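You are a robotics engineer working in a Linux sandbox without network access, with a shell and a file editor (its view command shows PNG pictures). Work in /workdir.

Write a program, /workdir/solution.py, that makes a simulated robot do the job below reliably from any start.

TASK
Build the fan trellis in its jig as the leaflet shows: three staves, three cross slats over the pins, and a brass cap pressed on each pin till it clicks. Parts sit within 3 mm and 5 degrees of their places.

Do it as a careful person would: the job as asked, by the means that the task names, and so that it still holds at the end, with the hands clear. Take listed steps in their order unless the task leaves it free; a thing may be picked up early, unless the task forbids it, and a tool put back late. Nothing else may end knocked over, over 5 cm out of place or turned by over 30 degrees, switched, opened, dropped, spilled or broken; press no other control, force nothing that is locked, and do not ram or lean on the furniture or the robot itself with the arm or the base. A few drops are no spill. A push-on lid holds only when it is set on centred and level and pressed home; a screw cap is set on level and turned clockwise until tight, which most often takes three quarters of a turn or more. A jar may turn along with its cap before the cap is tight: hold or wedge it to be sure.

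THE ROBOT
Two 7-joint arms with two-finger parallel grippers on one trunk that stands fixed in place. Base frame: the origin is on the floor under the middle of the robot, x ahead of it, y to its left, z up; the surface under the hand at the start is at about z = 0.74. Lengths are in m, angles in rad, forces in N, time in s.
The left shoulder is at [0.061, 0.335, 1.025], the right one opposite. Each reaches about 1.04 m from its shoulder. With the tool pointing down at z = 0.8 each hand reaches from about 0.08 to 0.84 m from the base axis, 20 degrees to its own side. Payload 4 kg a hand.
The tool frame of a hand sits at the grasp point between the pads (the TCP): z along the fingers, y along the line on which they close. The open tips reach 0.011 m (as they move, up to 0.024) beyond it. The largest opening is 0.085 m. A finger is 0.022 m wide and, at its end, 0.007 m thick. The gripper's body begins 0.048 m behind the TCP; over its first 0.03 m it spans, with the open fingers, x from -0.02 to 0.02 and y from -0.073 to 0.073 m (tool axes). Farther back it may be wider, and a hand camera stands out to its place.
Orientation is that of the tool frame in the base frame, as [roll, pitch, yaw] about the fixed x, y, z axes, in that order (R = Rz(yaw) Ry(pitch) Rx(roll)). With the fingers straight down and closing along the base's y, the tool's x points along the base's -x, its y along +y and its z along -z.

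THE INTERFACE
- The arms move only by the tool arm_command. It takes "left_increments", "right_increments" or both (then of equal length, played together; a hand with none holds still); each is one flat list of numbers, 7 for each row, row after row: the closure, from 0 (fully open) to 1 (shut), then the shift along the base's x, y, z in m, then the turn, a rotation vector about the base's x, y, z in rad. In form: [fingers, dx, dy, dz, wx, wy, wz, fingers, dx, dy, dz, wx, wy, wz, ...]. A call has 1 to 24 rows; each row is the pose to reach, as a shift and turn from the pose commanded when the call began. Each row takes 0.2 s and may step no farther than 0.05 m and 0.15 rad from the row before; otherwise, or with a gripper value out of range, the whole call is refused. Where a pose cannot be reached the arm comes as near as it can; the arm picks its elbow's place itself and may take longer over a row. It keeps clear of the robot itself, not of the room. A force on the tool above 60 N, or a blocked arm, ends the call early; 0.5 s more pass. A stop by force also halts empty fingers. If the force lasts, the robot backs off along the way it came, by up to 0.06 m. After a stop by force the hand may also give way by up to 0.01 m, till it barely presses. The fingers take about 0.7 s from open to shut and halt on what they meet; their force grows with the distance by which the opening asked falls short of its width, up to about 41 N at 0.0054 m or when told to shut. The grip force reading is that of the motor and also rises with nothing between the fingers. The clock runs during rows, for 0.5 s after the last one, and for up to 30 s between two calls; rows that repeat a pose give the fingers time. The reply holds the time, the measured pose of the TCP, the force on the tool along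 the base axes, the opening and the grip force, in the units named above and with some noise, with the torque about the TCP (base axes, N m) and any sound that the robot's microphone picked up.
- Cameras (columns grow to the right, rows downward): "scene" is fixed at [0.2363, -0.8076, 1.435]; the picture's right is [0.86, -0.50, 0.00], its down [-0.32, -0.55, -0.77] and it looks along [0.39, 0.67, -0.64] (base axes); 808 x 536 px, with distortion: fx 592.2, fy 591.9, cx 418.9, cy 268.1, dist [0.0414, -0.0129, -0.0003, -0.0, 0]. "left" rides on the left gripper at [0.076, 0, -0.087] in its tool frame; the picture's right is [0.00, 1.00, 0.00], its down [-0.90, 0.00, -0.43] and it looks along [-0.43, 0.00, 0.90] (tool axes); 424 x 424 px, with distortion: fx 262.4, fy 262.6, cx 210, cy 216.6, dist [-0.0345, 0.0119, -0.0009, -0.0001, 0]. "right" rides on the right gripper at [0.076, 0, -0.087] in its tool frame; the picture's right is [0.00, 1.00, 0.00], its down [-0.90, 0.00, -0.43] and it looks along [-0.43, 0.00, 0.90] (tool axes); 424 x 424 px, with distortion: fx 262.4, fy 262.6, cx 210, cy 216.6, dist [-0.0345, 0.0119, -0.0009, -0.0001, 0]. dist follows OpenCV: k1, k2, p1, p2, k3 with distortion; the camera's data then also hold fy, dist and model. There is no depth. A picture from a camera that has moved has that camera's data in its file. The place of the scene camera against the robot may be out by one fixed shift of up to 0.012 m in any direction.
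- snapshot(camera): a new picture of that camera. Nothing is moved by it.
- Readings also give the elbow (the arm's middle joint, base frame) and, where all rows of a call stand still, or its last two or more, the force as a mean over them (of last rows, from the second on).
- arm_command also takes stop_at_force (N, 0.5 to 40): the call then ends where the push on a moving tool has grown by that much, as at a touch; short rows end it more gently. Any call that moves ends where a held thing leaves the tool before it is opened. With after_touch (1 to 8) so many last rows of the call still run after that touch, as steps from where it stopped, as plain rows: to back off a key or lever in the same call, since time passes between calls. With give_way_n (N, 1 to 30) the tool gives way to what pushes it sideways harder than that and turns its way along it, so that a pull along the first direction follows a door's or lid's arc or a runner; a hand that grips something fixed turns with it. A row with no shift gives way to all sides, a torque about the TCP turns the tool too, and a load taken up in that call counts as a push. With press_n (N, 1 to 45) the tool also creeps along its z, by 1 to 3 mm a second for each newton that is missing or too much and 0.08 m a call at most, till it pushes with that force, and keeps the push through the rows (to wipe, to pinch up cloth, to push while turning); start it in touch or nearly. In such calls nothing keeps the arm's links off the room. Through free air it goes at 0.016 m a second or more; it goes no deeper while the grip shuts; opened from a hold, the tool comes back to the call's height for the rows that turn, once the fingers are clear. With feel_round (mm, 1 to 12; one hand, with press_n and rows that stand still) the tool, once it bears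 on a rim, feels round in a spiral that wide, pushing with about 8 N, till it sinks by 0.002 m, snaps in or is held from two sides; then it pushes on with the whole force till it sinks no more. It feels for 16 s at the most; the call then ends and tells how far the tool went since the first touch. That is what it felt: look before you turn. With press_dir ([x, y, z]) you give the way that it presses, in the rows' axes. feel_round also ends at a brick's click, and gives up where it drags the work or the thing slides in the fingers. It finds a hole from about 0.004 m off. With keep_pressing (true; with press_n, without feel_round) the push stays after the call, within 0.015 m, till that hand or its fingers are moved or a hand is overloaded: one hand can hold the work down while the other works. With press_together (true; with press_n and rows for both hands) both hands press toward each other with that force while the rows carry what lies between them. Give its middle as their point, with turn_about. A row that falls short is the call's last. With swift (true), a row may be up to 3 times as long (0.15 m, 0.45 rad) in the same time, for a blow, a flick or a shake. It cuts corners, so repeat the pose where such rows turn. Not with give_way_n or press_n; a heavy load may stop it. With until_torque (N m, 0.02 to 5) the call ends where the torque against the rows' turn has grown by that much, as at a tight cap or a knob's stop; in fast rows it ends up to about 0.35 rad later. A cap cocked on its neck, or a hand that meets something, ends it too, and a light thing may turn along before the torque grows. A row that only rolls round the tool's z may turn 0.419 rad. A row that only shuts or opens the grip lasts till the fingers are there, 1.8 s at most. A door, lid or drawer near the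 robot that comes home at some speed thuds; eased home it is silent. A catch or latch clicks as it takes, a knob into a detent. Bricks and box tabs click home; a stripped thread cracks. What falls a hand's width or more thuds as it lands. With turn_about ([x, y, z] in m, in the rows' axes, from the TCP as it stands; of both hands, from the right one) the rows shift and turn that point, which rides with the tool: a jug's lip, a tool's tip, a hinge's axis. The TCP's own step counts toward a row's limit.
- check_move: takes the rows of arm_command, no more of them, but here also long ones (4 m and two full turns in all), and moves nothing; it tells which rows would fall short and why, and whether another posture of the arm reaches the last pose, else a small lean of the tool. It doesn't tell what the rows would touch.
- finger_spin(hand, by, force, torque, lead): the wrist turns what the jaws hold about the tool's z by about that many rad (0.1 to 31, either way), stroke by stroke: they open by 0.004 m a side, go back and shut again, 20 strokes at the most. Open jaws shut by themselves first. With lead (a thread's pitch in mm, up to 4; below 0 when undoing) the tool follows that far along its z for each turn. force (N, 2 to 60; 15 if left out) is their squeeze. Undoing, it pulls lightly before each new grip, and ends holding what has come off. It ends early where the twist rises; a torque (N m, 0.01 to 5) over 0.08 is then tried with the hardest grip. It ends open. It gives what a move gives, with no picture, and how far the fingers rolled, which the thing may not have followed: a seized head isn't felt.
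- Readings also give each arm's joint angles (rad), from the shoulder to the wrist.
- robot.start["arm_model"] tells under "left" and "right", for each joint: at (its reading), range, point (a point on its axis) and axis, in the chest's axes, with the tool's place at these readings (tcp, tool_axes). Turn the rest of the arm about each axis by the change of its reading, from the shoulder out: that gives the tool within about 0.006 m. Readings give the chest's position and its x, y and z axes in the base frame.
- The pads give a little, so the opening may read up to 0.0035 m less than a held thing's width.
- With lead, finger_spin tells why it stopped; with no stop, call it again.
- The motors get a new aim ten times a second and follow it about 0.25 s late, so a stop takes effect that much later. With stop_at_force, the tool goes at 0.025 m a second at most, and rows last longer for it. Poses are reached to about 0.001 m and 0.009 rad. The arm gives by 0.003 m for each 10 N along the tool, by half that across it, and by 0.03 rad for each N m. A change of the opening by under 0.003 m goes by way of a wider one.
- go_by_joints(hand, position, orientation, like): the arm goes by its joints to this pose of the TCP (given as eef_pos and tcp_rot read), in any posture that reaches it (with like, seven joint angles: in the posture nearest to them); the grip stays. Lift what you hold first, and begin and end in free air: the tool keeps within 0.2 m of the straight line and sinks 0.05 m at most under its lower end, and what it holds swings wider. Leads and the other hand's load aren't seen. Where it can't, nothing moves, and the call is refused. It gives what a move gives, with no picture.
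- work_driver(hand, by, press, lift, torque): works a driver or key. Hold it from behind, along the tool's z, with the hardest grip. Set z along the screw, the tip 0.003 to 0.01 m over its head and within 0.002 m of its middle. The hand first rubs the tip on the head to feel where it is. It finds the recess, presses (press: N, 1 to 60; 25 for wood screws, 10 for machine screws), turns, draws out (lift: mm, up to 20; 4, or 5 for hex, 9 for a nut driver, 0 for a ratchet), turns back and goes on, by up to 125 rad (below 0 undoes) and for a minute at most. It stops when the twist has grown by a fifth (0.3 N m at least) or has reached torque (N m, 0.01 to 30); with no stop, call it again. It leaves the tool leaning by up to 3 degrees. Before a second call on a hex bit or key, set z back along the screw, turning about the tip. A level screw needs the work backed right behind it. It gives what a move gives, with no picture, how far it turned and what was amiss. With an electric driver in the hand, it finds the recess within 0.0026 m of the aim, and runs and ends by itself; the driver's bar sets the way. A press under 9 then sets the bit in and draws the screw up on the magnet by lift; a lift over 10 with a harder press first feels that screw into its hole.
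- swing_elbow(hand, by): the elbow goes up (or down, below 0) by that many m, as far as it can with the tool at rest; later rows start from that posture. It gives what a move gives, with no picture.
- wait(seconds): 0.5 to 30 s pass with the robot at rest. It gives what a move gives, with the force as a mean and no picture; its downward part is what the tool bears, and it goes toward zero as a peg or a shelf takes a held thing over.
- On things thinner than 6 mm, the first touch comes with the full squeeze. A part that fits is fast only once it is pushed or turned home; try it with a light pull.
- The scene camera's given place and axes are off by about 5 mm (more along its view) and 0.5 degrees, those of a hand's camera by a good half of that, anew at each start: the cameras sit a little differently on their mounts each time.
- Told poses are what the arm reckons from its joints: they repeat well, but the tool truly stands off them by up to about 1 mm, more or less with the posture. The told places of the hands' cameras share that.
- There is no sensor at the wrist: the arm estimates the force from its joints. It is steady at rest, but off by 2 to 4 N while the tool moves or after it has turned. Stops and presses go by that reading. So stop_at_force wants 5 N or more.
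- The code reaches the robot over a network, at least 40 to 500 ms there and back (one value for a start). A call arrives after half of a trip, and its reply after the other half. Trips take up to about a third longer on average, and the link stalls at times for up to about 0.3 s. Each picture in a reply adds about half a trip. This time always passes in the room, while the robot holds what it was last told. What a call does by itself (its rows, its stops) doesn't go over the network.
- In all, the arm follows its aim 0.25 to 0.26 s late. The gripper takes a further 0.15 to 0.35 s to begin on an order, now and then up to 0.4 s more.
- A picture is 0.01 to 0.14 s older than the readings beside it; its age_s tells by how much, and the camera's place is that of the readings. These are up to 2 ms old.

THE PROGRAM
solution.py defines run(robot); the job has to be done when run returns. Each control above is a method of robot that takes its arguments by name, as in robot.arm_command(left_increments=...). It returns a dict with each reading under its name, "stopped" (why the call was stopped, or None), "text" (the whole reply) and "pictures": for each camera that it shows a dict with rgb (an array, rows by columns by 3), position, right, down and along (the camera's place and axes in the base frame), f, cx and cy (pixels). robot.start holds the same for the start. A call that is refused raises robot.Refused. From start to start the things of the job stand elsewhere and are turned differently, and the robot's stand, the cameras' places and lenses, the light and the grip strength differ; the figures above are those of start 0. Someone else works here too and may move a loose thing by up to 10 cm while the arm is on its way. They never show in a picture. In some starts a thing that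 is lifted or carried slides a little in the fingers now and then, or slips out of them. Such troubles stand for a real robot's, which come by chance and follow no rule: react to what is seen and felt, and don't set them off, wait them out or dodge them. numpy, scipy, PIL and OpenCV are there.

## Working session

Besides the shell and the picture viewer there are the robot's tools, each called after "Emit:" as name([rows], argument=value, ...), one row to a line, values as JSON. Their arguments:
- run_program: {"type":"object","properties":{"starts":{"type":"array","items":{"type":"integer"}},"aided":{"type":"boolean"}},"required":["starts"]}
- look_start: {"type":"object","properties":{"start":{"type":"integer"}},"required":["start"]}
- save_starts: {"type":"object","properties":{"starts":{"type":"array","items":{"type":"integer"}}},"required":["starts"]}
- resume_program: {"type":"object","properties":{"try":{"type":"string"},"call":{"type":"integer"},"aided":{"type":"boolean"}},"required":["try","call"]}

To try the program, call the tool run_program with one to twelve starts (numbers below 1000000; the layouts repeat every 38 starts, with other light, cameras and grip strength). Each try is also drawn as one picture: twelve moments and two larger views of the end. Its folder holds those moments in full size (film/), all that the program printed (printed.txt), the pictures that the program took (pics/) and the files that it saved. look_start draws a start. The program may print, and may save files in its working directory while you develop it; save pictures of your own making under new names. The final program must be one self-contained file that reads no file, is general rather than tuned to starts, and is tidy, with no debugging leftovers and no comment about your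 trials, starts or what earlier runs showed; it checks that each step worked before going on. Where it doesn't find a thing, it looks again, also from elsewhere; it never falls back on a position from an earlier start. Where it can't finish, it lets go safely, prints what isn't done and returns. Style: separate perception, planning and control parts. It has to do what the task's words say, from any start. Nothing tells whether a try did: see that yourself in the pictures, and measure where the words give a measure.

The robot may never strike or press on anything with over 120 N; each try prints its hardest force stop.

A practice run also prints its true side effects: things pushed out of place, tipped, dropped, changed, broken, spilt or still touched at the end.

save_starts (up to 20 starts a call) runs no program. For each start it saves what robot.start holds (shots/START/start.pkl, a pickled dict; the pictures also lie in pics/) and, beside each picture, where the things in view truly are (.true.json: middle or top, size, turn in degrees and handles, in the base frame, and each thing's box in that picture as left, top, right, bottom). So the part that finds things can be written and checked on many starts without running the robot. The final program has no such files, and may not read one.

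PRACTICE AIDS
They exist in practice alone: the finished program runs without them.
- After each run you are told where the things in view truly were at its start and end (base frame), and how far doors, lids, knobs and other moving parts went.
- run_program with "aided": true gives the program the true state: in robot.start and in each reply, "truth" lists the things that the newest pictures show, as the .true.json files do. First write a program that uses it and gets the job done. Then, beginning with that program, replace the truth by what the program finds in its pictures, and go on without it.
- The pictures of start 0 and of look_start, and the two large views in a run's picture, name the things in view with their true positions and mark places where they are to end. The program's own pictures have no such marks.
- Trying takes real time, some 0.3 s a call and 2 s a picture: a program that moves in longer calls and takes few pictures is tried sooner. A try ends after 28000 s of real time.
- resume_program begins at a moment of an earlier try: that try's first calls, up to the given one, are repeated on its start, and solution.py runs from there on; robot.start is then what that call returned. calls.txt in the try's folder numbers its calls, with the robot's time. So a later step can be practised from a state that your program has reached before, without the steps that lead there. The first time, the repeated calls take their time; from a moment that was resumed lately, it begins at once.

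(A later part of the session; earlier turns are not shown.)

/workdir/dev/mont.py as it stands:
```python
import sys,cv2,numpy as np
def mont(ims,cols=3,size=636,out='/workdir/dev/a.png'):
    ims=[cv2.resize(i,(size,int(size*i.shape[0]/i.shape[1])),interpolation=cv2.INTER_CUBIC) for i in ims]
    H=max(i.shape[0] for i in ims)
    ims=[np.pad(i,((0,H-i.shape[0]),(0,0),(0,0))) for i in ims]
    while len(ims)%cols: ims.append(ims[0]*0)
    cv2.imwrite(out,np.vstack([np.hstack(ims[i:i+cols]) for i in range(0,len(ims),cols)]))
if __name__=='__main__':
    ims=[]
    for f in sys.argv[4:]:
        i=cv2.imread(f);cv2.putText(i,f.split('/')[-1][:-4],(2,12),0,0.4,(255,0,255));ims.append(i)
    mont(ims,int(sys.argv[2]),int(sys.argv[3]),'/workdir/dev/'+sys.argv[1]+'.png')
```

View /workdir/dev/a.png

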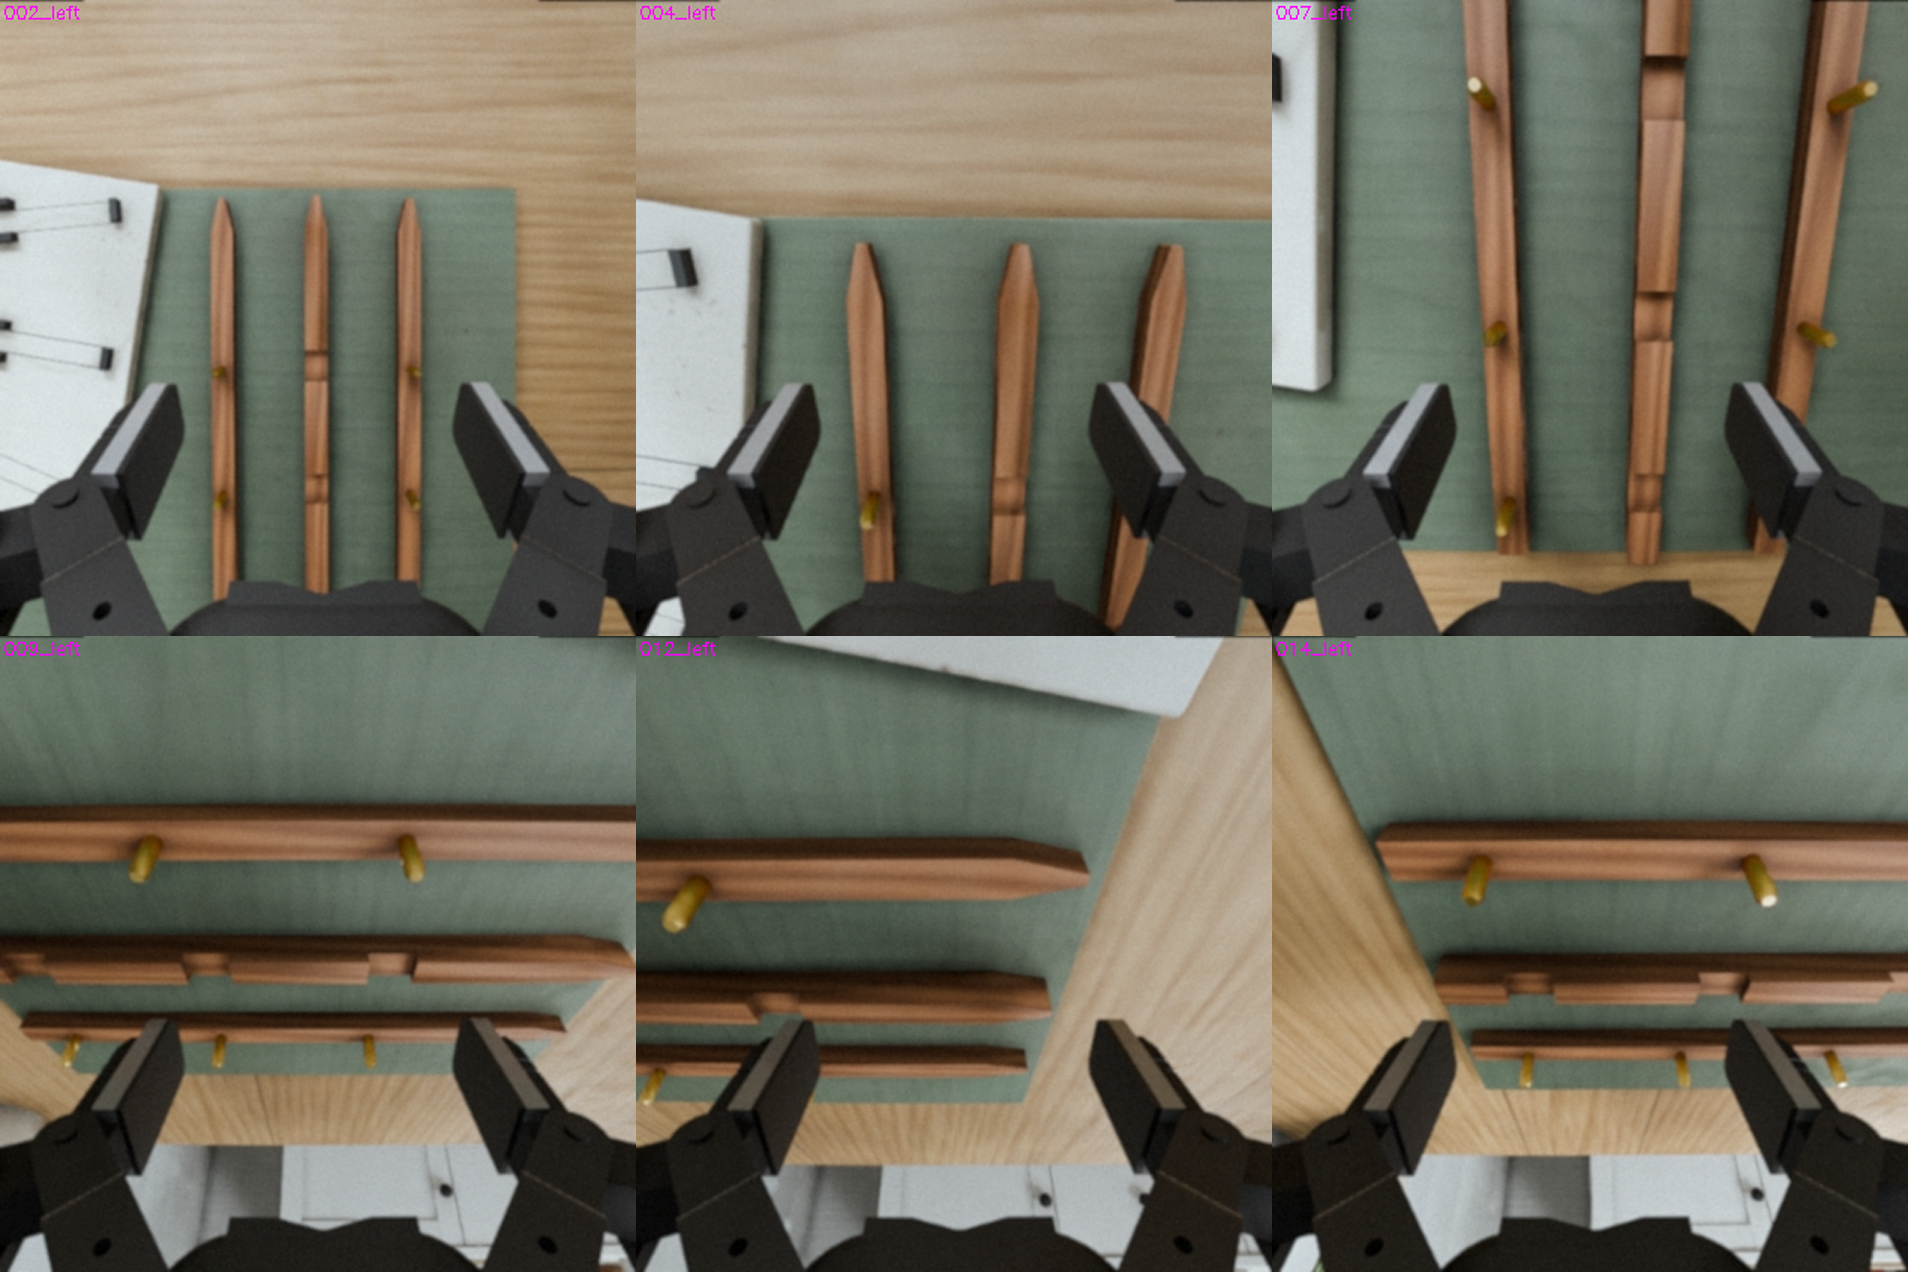

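View /workdir/dev/b.png

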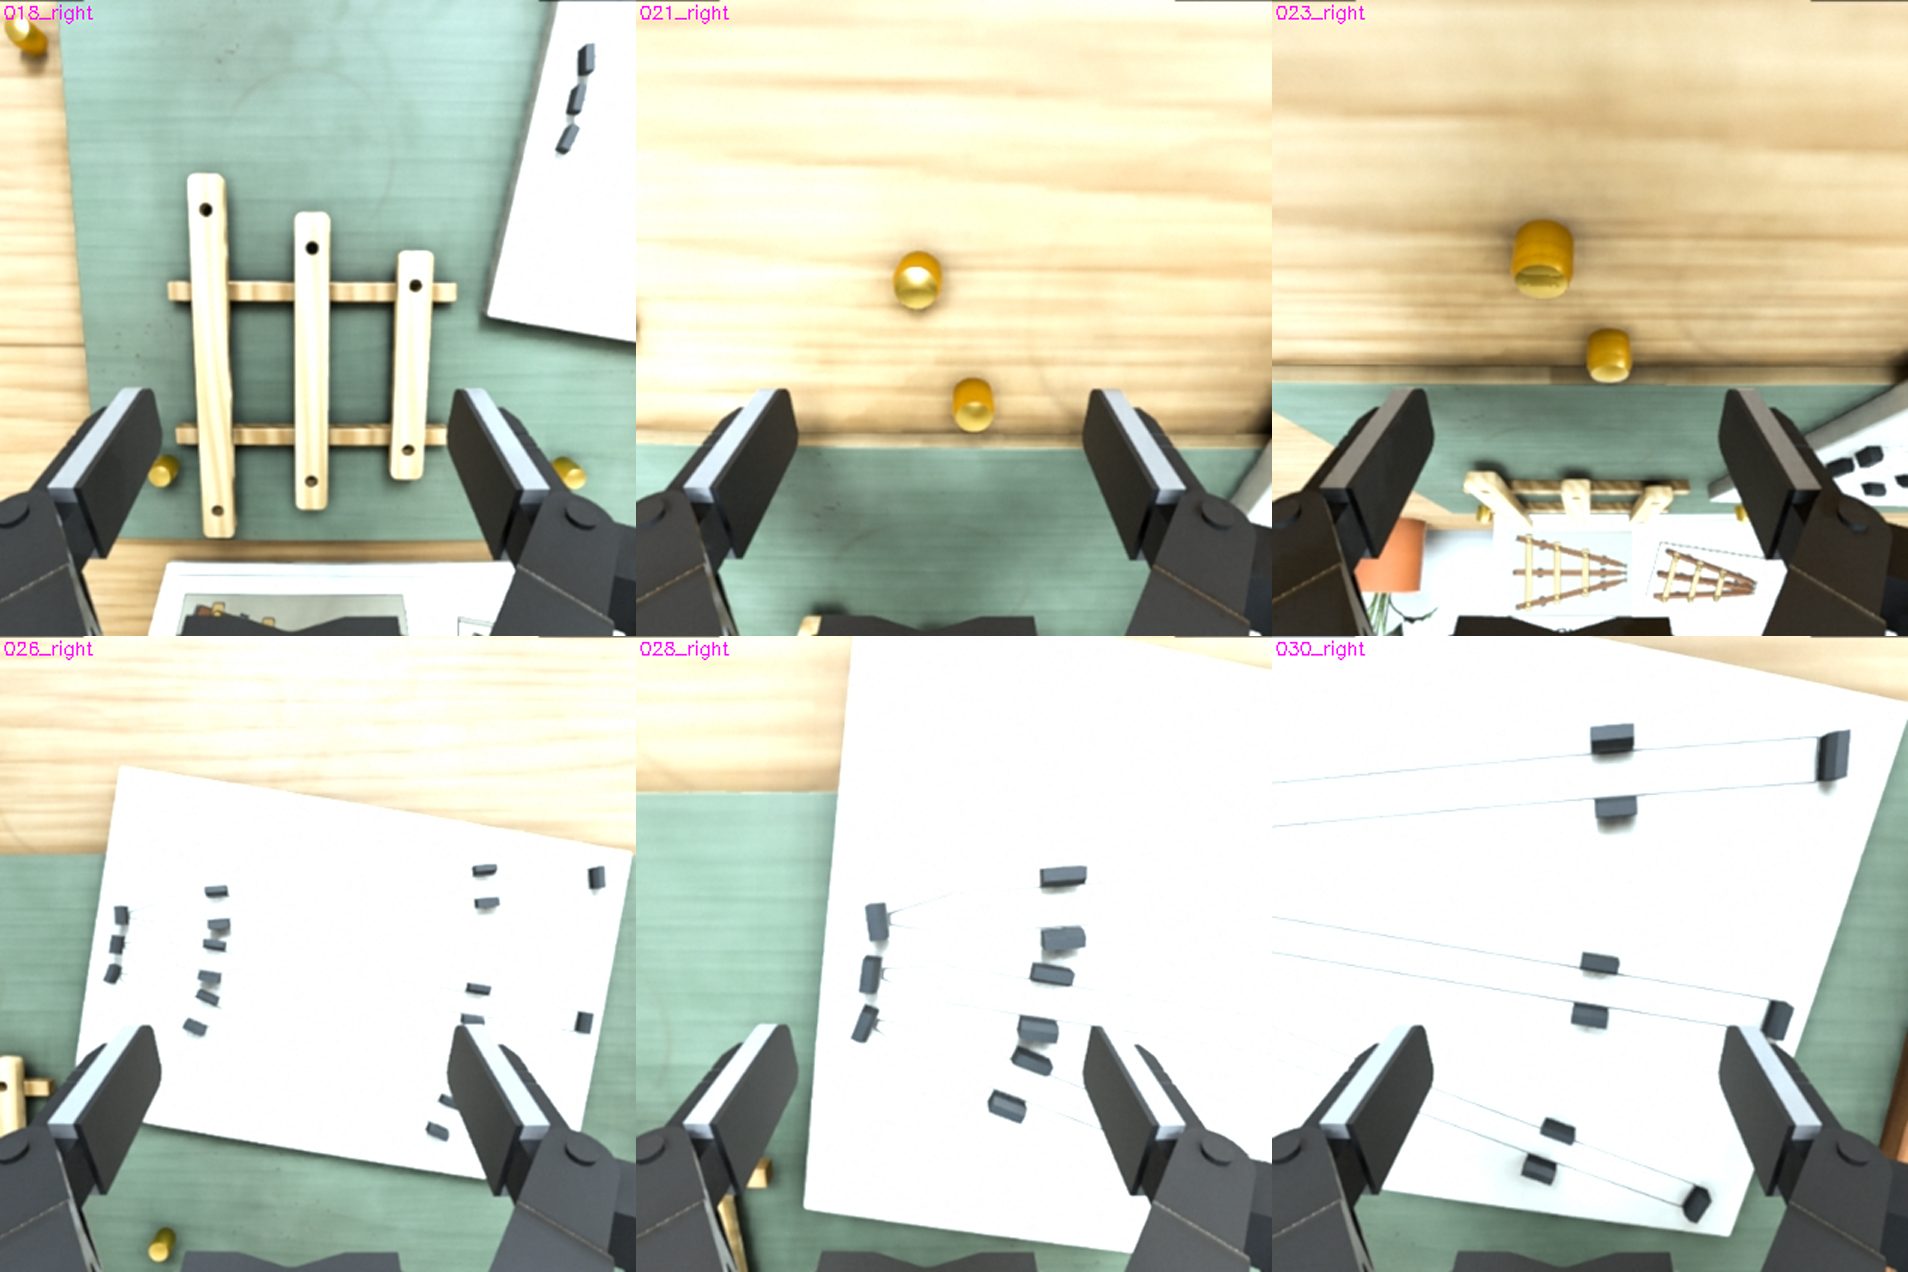

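```bash
cd /workdir; python3 dev/mont.py a 7 272 $(for s in $(seq 1 21); do echo shots/$s/pics/000_right.png; done) $(for s in $(seq 1 14); do echo shots/$s/pics/000_left.png; done); python3 -c "
import pickle,numpy as np
for s in range(0,38,3):
    d=pickle.load(open(f'shots/{s}/start.pkl','rb'))
    p=d['pictures']['left'];q=d['pictures']['right']
    print(s,p['f'],p['cx'],p['cy'],p['dist'],q['f'],q['cx'],p['rgb'].shape,d['left_joint angles'],d['right_joint angles'])
"; grep -n -A22 "^time" runs/003_start0/printed.txt | head -12
```

```text
0 262.4 210.0 216.6 [-0.0345  0.0119 -0.0009 -0.0001  0.    ] 262.4 210.0 (424, 424, 3) [0.208, 0.595, -0.429, 1.265, 0.243, 1.33, 2.512] [0.623, 0.468, 1.262, 1.562, -0.45, 1.438, -2.477]
3 262.4 210.0 216.6 [-0.0345  0.0119 -0.0009 -0.0001  0.    ] 262.4 210.0 (424, 424, 3) [0.141, 0.335, -0.473, 1.492, 0.154, 1.351, 2.517] [-0.607, 0.356, -1.286, 1.564, 0.342, 1.478, 2.449]
6 262.4 210.0 216.6 [-0.0345  0.0119 -0.0009 -0.0001  0.    ] 262.4 210.0 (424, 424, 3) [0.291, 0.375, -0.374, 1.349, 0.134, 1.442, 2.482] [-0.518, 0.693, -1.052, 1.403, 0.599, 1.386, 2.602]
9 262.4 210.0 216.6 [-0.0345  0.0119 -0.0009 -0.0001  0.    ] 262.4 210.0 (424, 424, 3) [0.11, 0.576, -0.567, 1.229, 0.302, 1.417, 2.494] [-0.733, 0.536, -1.389, 1.457, 0.527, 1.574, 2.512]
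12 262.4 210.0 216.6 [-0.0345  0.0119 -0.0009 -0.0001  0.    ] 262.4 210.0 (424, 424, 3) [-0.154, 0.475, -0.654, 1.482, 0.295, 1.285, 2.609] [-0.476, 0.552, -1.178, 1.408, 0.508, 1.508, 2.468]
15 262.4 210.0 216.6 [-0.0345  0.0119 -0.0009 -0.0001  0.    ] 262.4 210.0 (424, 424, 3) [-0.134, 0.492, -0.709, 1.382, 0.319, 1.382, 2.567] [-0.529, 0.579, -1.194, 1.527, 0.543, 1.405, 2.442]
18 262.4 210.0 216.6 [-0.0345  0.0119 -0.0009 -0.0001  0.    ] 262.4 210.0 (424, 424, 3) [0.035, 0.588, -0.627, 1.347, 0.344, 1.312, 2.475] [-0.641, 0.663, -1.4, 1.559, 0.656, 1.473, 2.353]
21 262.4 210.0 216.6 [-0.0345  0.0119 -0.0009 -0.0001  0.    ] 262.4 210.0 (424, 424, 3) [-0.031, 0.393, -0.782, 1.405, 0.274, 1.456, 2.4] [0.552, 0.478, 1.225, 1.419, -0.449, 1.548, -2.498]
24 262.4 210.0 216.6 [-0.0345  0.0119 -0.0009 -0.0001  0.    ] 262.4 210.0 (424, 424, 3) [0.045, 0.567, -0.637, 1.243, 0.33, 1.435, 2.491] [-0.391, 0.574, -1.084, 1.449, 0.506, 1.419, 2.44]
27 262.4 210.0 216.6 [-0.0345  0.0119 -0.0009 -0.0001  0.    ] 262.4 210.0 (424, 424, 3) [-0.042, 0.576, -0.716, 1.34, 0.374, 1.361, 2.47] [-0.686, 0.682, -1.442, 1.6, 0.682, 1.466, 2.337]
30 262.4 210.0 216.6 [-0.0345  0.0119 -0.0009 -0.0001  0.    ] 262.4 210.0 (424, 424, 3) [-0.017, 0.574, -0.681, 1.34, 0.358, 1.351, 2.478] [0.445, 0.567, 0.911, 1.436, -0.449, 1.354, -2.656]
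33 262.4 210.0 216.6 [-0.0345  0.0119 -0.0009 -0.0001  0.    ] 262.4 210.0 (424, 424, 3) [0.194, 0.414, -0.515, 1.45, 0.204, 1.332, 2.419] [0.464, 0.532, 0.937, 1.393, -0.426, 1.426, -2.677]
36 262.4 210.0 216.6 [-0.0345  0.0119 -0.0009 -0.0001  0.    ] 262.4 210.0 (424, 424, 3) [0.524, 0.318, -0.295, 1.545, 0.094, 1.295, 2.311] [-0.724, 0.504, -1.333, 1.464, 0.489, 1.55, 2.555]
4:time: 1.8
5-left_eef_pos: [0.62, 0.2253, 0.9006]
6-left_tcp_rot: [-3.138, -0.438, 3.138]
7-left_force: [0.8, 0.1, 1.1]
8-left_torque: [0.03, -0.16, 0.07]
9-left_finger_gap: 0.0853
10-left_finger_force: 0.1
11-left_joint angles: [0.079, 1.18, -0.377, 0.445, 0.237, 1.969, 2.885]
12-left_elbow: [0.4481, 0.3058, 1.187]
13-right_eef_pos: [0.4736, -0.4122, 1.0444]
14-right_tcp_rot: [-3.141, 0.003, 3.14]
15-right_force: [-1.1, -0.1, -0.9]
```

View /workdir/dev/a.png

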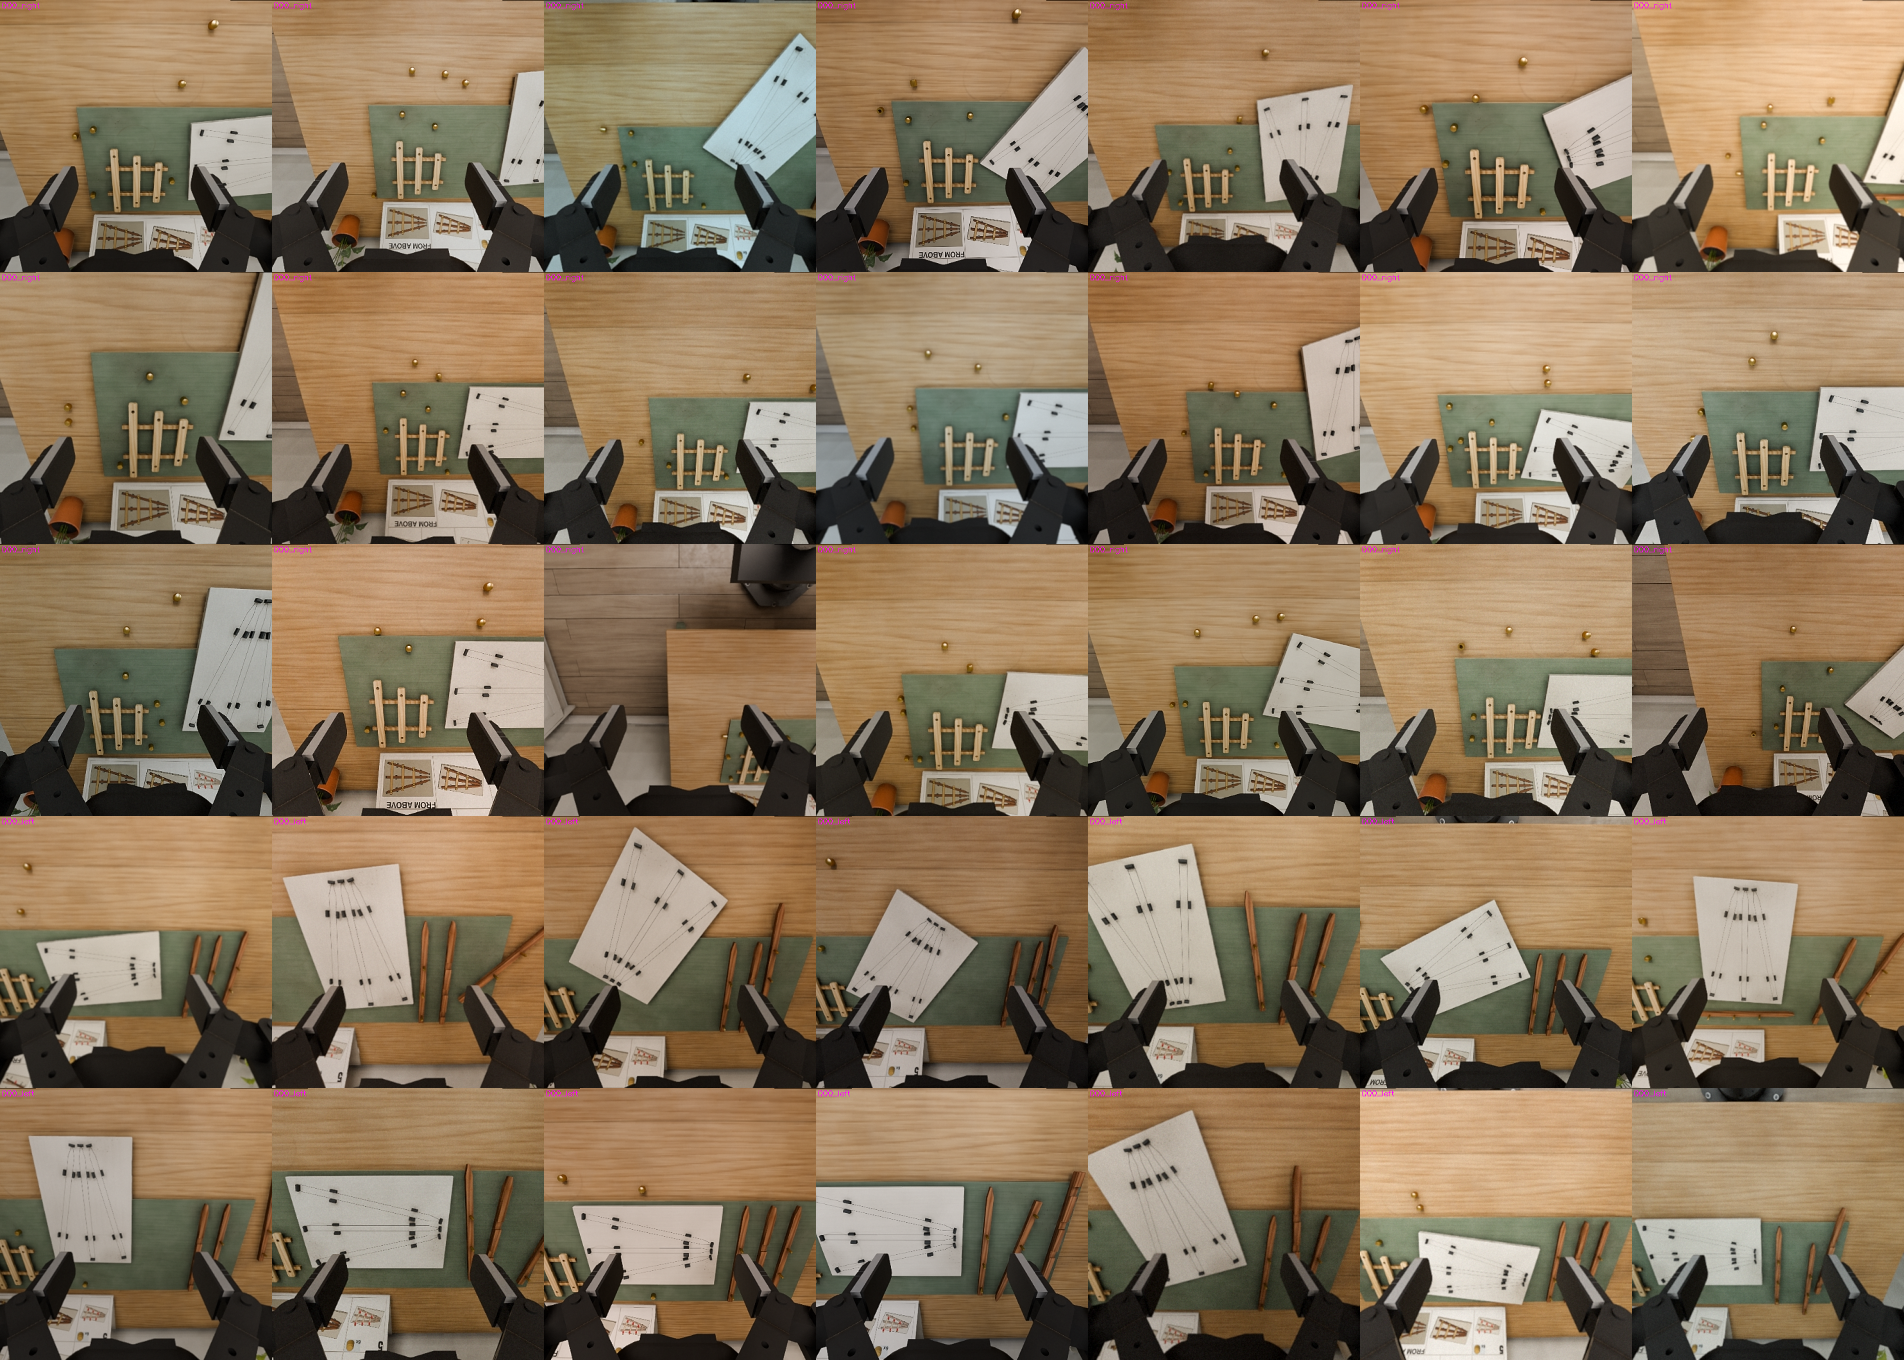

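```bash
cd /workdir; python3 -c "
import pickle,numpy as np
from scipy.spatial.transform import Rotation as Rot
np.set_printoptions(precision=4,suppress=True,linewidth=200)
def fk(m,q):
    R=np.eye(3);t=np.zeros(3)
    for i in range(7):
        r=Rot.from_rotvec(np.array(m['axis'][i])*(q[i]-m['at'][i])).as_matrix();p=np.array(m['point'][i])
        t=R@(p-r@p)+t;R=R@r
    return R@m['tcp']+t,R@np.array(m['tool_axes']).T
for s in [0,1,2,3,4,6,11,17]:
    d=pickle.load(open(f'shots/{s}/start.pkl','rb'))
    for h in ['left','right']:
        p=d['pictures'][h];R=Rot.from_euler('xyz',d[h+'_tcp_rot']).as_matrix()
        m=d['arm_model'][h]
        print(s,h,R.T@(p['position']-d[h+'_eef_pos']),R.T@p['along'],R.T@p['right'],'zero',fk(m,np.zeros(7))[0],fk(m,np.zeros(7))[1][:,0],m['axis'][0],d[h+'_eef_pos'])
d=pickle.load(open(f'shots/0/start.pkl','rb'))
print(fk(d['arm_model']['left'],[0.503, 0.857, 0.047, 1.47, 0.38, 1.033, 0.873])[0]+d['chest position'],[0.5476, 0.2005, 0.8])
print(fk(d['arm_model']['right'],[0.761, 1.077, 1.292, 2.534, -2.073, 1.15, -1.182])[0]+d['chest position'],[0.4669, -0.342, 0.781])
o=pickle.load(open('runs/003_start0/out.pkl','rb'));print(o[0].keys())
for s in range(38):
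    d=pickle.load(open(f'shots/{s}/start.pkl','rb'));print(s,np.round(d['left_eef_pos'],2),np.round(d['right_eef_pos'],2),np.round(d['right_tcp_rot'],1),end=' | ')
"

```

```text
0 left [ 0.0765 -0.0001 -0.0878] [-0.4294 -0.0016  0.9031] [-0.001   1.      0.0012] zero [0.06   0.3287 1.0445] [-1.     -0.0001  0.0002] [0.0, 0.0, -1.0] [0.5335, 0.1024, 0.9918]
0 right [ 0.0765  0.0006 -0.0868] [-0.4296 -0.002   0.903 ] [-0.0028  1.      0.0008] zero [ 0.0603 -0.3285  1.0445] [-1.      0.0001 -0.    ] [0.0, 0.0, 1.0] [0.4738, -0.412, 1.0444]
1 left [ 0.0762 -0.0001 -0.0874] [-0.431   0.0011  0.9024] [ 0.0008  1.     -0.0008] zero [0.0601 0.3286 1.0446] [-1.  0.  0.] [0.0, 0.0, -1.0] [0.4359, 0.1468, 1.0945]
1 right [ 0.0769 -0.0002 -0.087 ] [-0.4317 -0.      0.9021] [-0.0002  1.     -0.    ] zero [ 0.0599 -0.3287  1.0446] [-1.      0.0002 -0.0002] [0.0, 0.0, 1.0] [0.4827, -0.25, 1.0235]
2 left [ 0.0764  0.0002 -0.0872] [-0.433   0.0006  0.9014] [0.0017 1.     0.0002] zero [0.0601 0.3286 1.0446] [-1.     -0.0002  0.0001] [0.0, 0.0, -1.0] [0.4959, 0.2218, 1.0339]
2 right [ 0.076  -0.0004 -0.0868] [-0.4323 -0.0004  0.9018] [0.001  1.     0.0009] zero [ 0.06   -0.3286  1.0447] [-1.     -0.0001  0.    ] [0.0, 0.0, 1.0] [0.465, -0.2807, 1.0883]
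3 left [ 0.0765  0.0001 -0.0872] [-0.4303  0.0012  0.9026] [ 0.0007  1.     -0.0009] zero [0.06   0.3286 1.0445] [-1.      0.      0.0001] [0.0, 0.0, -1.0] [0.4401, 0.132, 1.0463]
3 right [ 0.0762  0.0002 -0.0871] [-0.4296  0.0016  0.903 ] [ 0.0003  1.     -0.0016] zero [ 0.06   -0.3285  1.0446] [-1.     -0.     -0.0001] [0.0, 0.0, 1.0] [0.4072, -0.2129, 1.0852]
4 left [ 0.0761 -0.     -0.0875] [-0.4309 -0.0007  0.9024] [-0.002   1.     -0.0001] zero [0.0598 0.3286 1.0446] [-1.     -0.0002 -0.0001] [0.0, 0.0, -1.0] [0.4348, 0.1499, 1.0741]
4 right [ 0.0764 -0.     -0.0869] [-0.4304  0.0007  0.9027] [-0.0011  1.     -0.0013] zero [ 0.0602 -0.3286  1.0446] [-1.      0.      0.0002] [0.0, 0.0, 1.0] [0.4866, -0.243, 1.0556]
6 left [ 0.0764  0.0003 -0.0877] [-0.4308  0.0006  0.9024] [0.0018 1.     0.0002] zero [0.06   0.3286 1.0446] [-1.     -0.0001  0.0002] [0.0, 0.0, -1.0] [0.4496, 0.0957, 1.0683]
6 right [ 0.0759 -0.0003 -0.0868] [-0.4316  0.0004  0.9021] [ 0.0002  1.     -0.0003] zero [ 0.0602 -0.3287  1.0447] [-1.     -0.      0.0002] [0.0, 0.0, 1.0] [0.5483, -0.3037, 0.9884]
11 left [ 0.0763 -0.0002 -0.0875] [-0.4306 -0.0016  0.9025] [0.0006 1.     0.002 ] zero [0.06   0.3286 1.0446] [-1.      0.     -0.0001] [0.0, 0.0, -1.0] [0.5125, 0.1812, 1.014]
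11 right [ 0.0768 -0.0004 -0.0871] [-0.4305 -0.0019  0.9026] [0.0005 1.     0.0023] zero [ 0.0599 -0.3287  1.0446] [-1.      0.0003 -0.0001] [0.0, 0.0, 1.0] [0.4557, -0.2969, 1.0403]
17 left [ 0.0765  0.0001 -0.0876] [-0.4301 -0.0002  0.9029] [-0.0012  1.     -0.0002] zero [0.06   0.3287 1.0446] [-1.      0.0001 -0.0001] [0.0, 0.0, -1.0] [0.4347, 0.1499, 1.051]
17 right [ 0.0772  0.0004 -0.0862] [-0.429   0.001   0.9034] [-0.0005  1.     -0.0012] zero [ 0.06   -0.3287  1.0447] [-1.      0.0003  0.0001] [0.0, 0.0, 1.0] [0.2855, -0.5938, 1.0932]
[0.547  0.1996 0.7994] [0.5476, 0.2005, 0.8]
[ 0.4671 -0.3424  0.7812] [0.4669, -0.342, 0.781]
dict_keys(['stopped', 'text', 'taken', 'truth', 'pictures'])
0 [0.53 0.1  0.99] [ 0.47 -0.41  1.04] [-3.1  0.   3.1] | 1 [0.44 0.15 1.09] [ 0.48 -0.25  1.02] [3.1 0.  3.1] | 2 [0.5  0.22 1.03] [ 0.46 -0.28  1.09] [-3.1  0.  -3.1] | 3 [0.44 0.13 1.05] [ 0.41 -0.21  1.09] [-3.1  0.  -3.1] | 4 [0.43 0.15 1.07] [ 0.49 -0.24  1.06] [3.1 0.  3.1] | 5 [0.52 0.16 1.  ] [ 0.42 -0.2   1.08] [3.1 0.  3.1] | 6 [0.45 0.1  1.07] [ 0.55 -0.3   0.99] [ 3.1  0.  -3.1] | 7 [0.43 0.15 1.07] [ 0.45 -0.31  1.06] [3.1 0.  3.1] | 8 [0.45 0.09 1.09] [ 0.54 -0.34  1.  ] [ 3.1  0.  -3.1] | 9 [0.53 0.12 1.02] [ 0.46 -0.29  1.09] [3.1 0.  3.1] | 10 [0.52 0.16 1.03] [ 0.48 -0.25  1.05] [-3.1 -0.   3.1] | 11 [0.51 0.18 1.01] [ 0.46 -0.3   1.04] [-3.1  0.  -3.1] | 12 [0.5  0.21 1.  ] [ 0.49 -0.24  1.06] [-3.1  0.  -3.1] | 13 [0.45 0.08 1.08] [ 0.49 -0.24  1.04] [ 3.1  0.  -3.1] | 14 [0.44 0.13 1.08] [ 0.51 -0.34  1.  ] [-3.1  0.   3.1] | 15 [0.51 0.19 1.03] [ 0.48 -0.25  1.02] [-3.1  0.  -3.1] | 16 [0.5  0.22 1.04] [ 0.51 -0.18  1.03] [-3.1 -0.   3.1] | 17 [0.43 0.15 1.05] [ 0.29 -0.59  1.09] [-3.1  0.  -3.1] | 18 [0.53 0.14 0.99] [ 0.48 -0.26  1.02] [3.1 0.  3.1] | 19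 [0.49 0.24 1.06] [ 0.43 -0.15  1.06] [ 3.1  0.  -3.1] | 20 [0.44 0.14 1.09] [ 0.46 -0.29  1.03] [-3.1  0.  -3.1] | 21 [0.44 0.13 1.07] [ 0.49 -0.42  1.08] [-3.1  0.  -3.1] | 22 [0.45 0.08 1.1 ] [ 0.52 -0.42  1.03] [-3.1  0.   3.1] | 23 [0.54 0.04 1.07] [ 0.52 -0.41  1.01] [ 3.1  0.  -3.1] | 24 [0.53 0.13 1.03] [ 0.5  -0.22  1.03] [3.1 0.  3.1] | 25 [0.42 0.18 1.1 ] [ 0.52 -0.16  0.99] [3.1 0.  3.1] | 26 [0.53 0.34 1.01] [ 0.52 -0.15  1.02] [ 3.1  0.  -3.1] | 27 [0.52 0.15 1.01] [ 0.47 -0.27  1.02] [-3.1  0.   3.1] | 28 [0.43 0.16 1.05] [ 0.5  -0.22  1.  ] [ 3.1 -0.  -3.1] | 29 [0.44 0.14 1.09] [ 0.43 -0.16  1.05] [ 3.1  0.  -3.1] | 30 [0.52 0.15 1.  ] [ 0.55 -0.38  1.  ] [ 3.1  0.  -3.1] | 31 [0.43 0.15 1.09] [ 0.51 -0.18  1.04] [ 3.1  0.  -3.1] | 32 [0.53 0.11 1.01] [ 0.55 -0.48  1.  ] [ 3.1  0.  -3.1] | 33 [0.45 0.1  1.03] [ 0.54 -0.37  1.03] [-3.1  0.  -3.1] | 34 [0.45 0.07 1.03] [ 0.49 -0.4   1.02] [3.1 0.  3.1] | 35 [0.52 0.16 1.03] [ 0.46 -0.3   1.09] [ 3.1  0.  -3.1] | 36 [0.37 0.04 1.03] [ 0.46 -0.29  1.08] [ 3.1  0.  -3.1] | 37 [0.52 0.25 1.04] [ 0.5  -0.22  0.99] [-3.1  0.   3.1] | 
```

```bash
cd /workdir; cat > dev/base.py <<'E'
import numpy as np, pickle, time
from scipy.spatial.transform import Rotation as Rot
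np.set_printoptions(precision=4,suppress=True,linewidth=200)
def rot(v): return Rot.from_rotvec(v).as_matrix()
def pose(R=np.eye(3),p=(0,0,0)):
    T=np.eye(4);T[:3,:3]=R;T[:3,3]=p;return T
def down(heading,lean=0): return rot([0,0,heading])@np.diag([1.,-1,-1])@rot([0,lean,0])
class Kin:
    def __init__(s,m,chest):
        s.at=np.array(m['at']);s.ax=np.array(m['axis']);s.ax/=np.linalg.norm(s.ax,axis=1)[:,None];s.pt=np.array(m['point'])+chest;s.rng=np.array(m['range'])
        s.T=pose(np.array(m['tool_axes']).T,np.array(m['tcp'])+chest)
    def fk(s,q):
        R=np.eye(3);t=np.zeros(3);A=[];P=[]
        rs=Rot.from_rotvec(s.ax*(q-s.at)[:,None]).as_matrix()
        for r,a,p in zip(rs,s.ax,s.pt):
            A.append(R@a);P.append(R@p+t);t=R@(p-r@p)+t;R=R@r
        T=pose(R,t)@s.T;A=np.array(A)
        return T,np.vstack([np.cross(A,T[:3,3]-np.array(P)).T,A.T])
    def ik(s,T,q,fix=False,n=40):
        q=np.array(q,float)
        for i in range(n):
            C,J=s.fk(q);e=np.r_[T[:3,3]-C[:3,3],Rot.from_matrix(T[:3,:3]@C[:3,:3].T).as_rotvec()]
            if np.abs(e).max()<1e-4:break
            if fix:J[:,2]=0
            d=J.T@np.linalg.solve(J@J.T+1e-4*np.eye(6),e);q+=d*min(1,0.5/np.abs(d).max())
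        return q,np.abs(e).max()
class Arm:
    def __init__(s,robot,h):
        s.r=robot;s.h=h;s.g=0;s.read(robot.start);s.out=[]
        if 'arm_model' in robot.start:s.k=Kin(robot.start['arm_model'][h],np.array(robot.start['chest position']))
    def read(s,r):
        h=s.h;s.T=pose(Rot.from_euler('xyz',r[h+'_tcp_rot']).as_matrix(),r[h+'_eef_pos']);s.q=np.array(r[h+'_joint angles']);s.gap=r[h+'_finger_gap'];s.f=np.array(r[h+'_force']);s.last=r
        return r
    def rows(s,rows,**kw): return s.read(s.r.arm_command(**{s.h+'_increments':[float(x) for x in np.ravel(rows)]},**kw))
    def canon(s,T):
        q,e=s.k.ik(T,[0,0.7,0,1.3,0,1.1,0],True);q[6]=(q[6]+np.pi)%(2*np.pi)-np.pi;return q,e
    def joints(s,p,R):
        q,e=s.canon(pose(R,p));t=time.time();t0=s.last['time']
        r=s.read(s.r.go_by_joints(hand=s.h,position=list(map(float,p)),orientation=Rot.from_matrix(R).as_euler('xyz').tolist(),like=q.tolist()))
        print('J',q,s.q,(s.T[:3,3]-p)*1e3,r['time']-t0,time.time()-t)
    def go(s,p,R):
        p=np.array(p,float);T0=s.T;q,e=s.canon(pose(R,p))
        if e>1e-3 or abs(q[6])>2.95 or abs(q[5])>2: print('unreach',p,q);return False
        z0,z1=T0[:3,2],R[:,2];c=np.cross(z0,z1);sw=c/max(np.linalg.norm(c),1e-9)*np.arctan2(np.linalg.norm(c),z0@z1)
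        D=(rot(sw)@T0[:3,:3]).T@R;tw=np.arctan2(D[1,0],D[0,0])
        sg=np.sign(s.k.ax[6]@s.k.T[:3,2]);want=sg*(q[6]-s.q[6]);tw+=2*np.pi*round((want-tw)/2/np.pi)
        d=p-T0[:3,3];n=int(max(np.linalg.norm(d)/0.045,(np.linalg.norm(sw)+abs(tw))/0.135))+1
        P=[pose(rot(sw*i/n)@T0[:3,:3]@rot([0,0,tw*i/n]),T0[:3,3]+d*i/n) for i in range(1,n+1)]
        qq=s.q
        for T in P:qq,_=s.k.ik(T,qq)
        t=time.time();t0=s.last['time']
        for i in range(0,n,22):
            r=s.rows([[s.g,*(T[:3,3]-s.T[:3,3]),*Rot.from_matrix(T[:3,:3]@s.T[:3,:3].T).as_rotvec()] for T in P[i:i+22]+P[i:i+22][-1:]])
        print(s.h,'err',(s.T[:3,3]-p)*1e3,Rot.from_matrix(R@s.T[:3,:3].T).as_rotvec().round(3),r['stopped'],'q',s.q.round(2),'pred',qq[[2,6]].round(2),'can',q[6].round(2),n,round(r['time']-t0,1),round(time.time()-t,1))
        return True
    def grip(s,g):
        s.g=g;r=s.rows([[g,0,0,0,0,0,0]]*2);print('grip',g,s.gap,r[s.h+'_finger_force'])
    def snap(s,tag=''):
        r=s.r.snapshot(camera=s.h);p=r['pictures'][s.h];p.update(tag=tag,T=s.T,gap=s.gap,g=s.g,hand=s.h,truth=r.get('truth'),q=s.q);s.out.append(p);return p
    def look(s,target,dist,heading,lean,tag):
        R=down(heading,lean);c=np.array([0.0763,0,-0.0872])+dist*np.array([-0.33,0,0.944])
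        if s.go(np.array(target)-R@c,R): return s.snap(tag)
E
cat > solution.py <<'E'
import sys;sys.path.insert(0,'/workdir/dev')
from base import *
def run(robot):
    print('t0',time.time())
    tr=robot.start['truth'];get=lambda n:[t for t in tr if n in t['name']]
    L=Arm(robot,'left');R=Arm(robot,'right')
    L.joints([0.45,0.42,0.98],down(0));R.joints([0.45,-0.42,0.98],down(0))
    j=np.array(get('jig')[0]['centre']);a=np.radians(get('jig')[0]['yaw']);u=np.array([np.cos(a),np.sin(a),0])
    for A,sg in((L,1),(R,-1)):
        A.look(j,0.33,0,0.4,'jig')
        A.look(j,0.30,sg*1.4,0.2,'jig')
        A.look(j+0.08*u,0.22,sg*1.2,0,'jig')
        A.look(j-0.09*u,0.19,sg*0.6,0,'jig')
        A.look(j+0.08*u,0.22,0,0.4,'jig')
        A.look(j-0.09*u,0.19,-sg*1.0,0.2,'jig')
        A.look(j,0.30,-sg*1.6,0.,'jig')
        A.look(j,0.26,-sg*3.0,-0.2,'jig')
        A.look(j-0.09*u,0.20,-sg*3.0,-0.2,'jig')
        A.go(j+[0,0,0.05],down(-sg*1.57,0.1))
        for g in (0,0.3,0.5,0.65,0.8,1):
            A.grip(g);A.snap('finger')
        A.grip(0)
        if A is L:
            for t in get('stave'):
                L.look(t['centre'],0.3,0,0.4,'stave');L.look(t['centre'],0.22,-1.5,0,'stave');L.look(t['centre'],0.22,1.5,0,'stave')
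        else:
            t=get('medium')[0]
            R.look(t['centre'],0.3,0,0.4,'slat');R.look(t['centre'],0.2,0,0.4,'slat');R.look(t['centre'],0.22,-1.2,0.1,'slat');R.look(t['centre'],0.22,1.4,0.1,'slat');R.look(t['centre'],0.22,2.8,-0.3,'slat')
            caps=sorted(get('cap'),key=lambda t:(-t['tilt'],t['centre'][0]))[:3]
            for t in caps:
                for hd in (2.2,0.8,-0.7,-2.2):
                    if R.go(np.array(t['centre'])+[0,0,0.04]-0.03*np.array([np.cos(hd),np.sin(hd),0]),down(hd)):R.snap('cap')
        A.go([0.45,sg*0.42,0.98],down(0))
    pickle.dump(L.out+R.out,open('out.pkl','wb'))
    print('t1',time.time())
E
```

```text
(no output)
```

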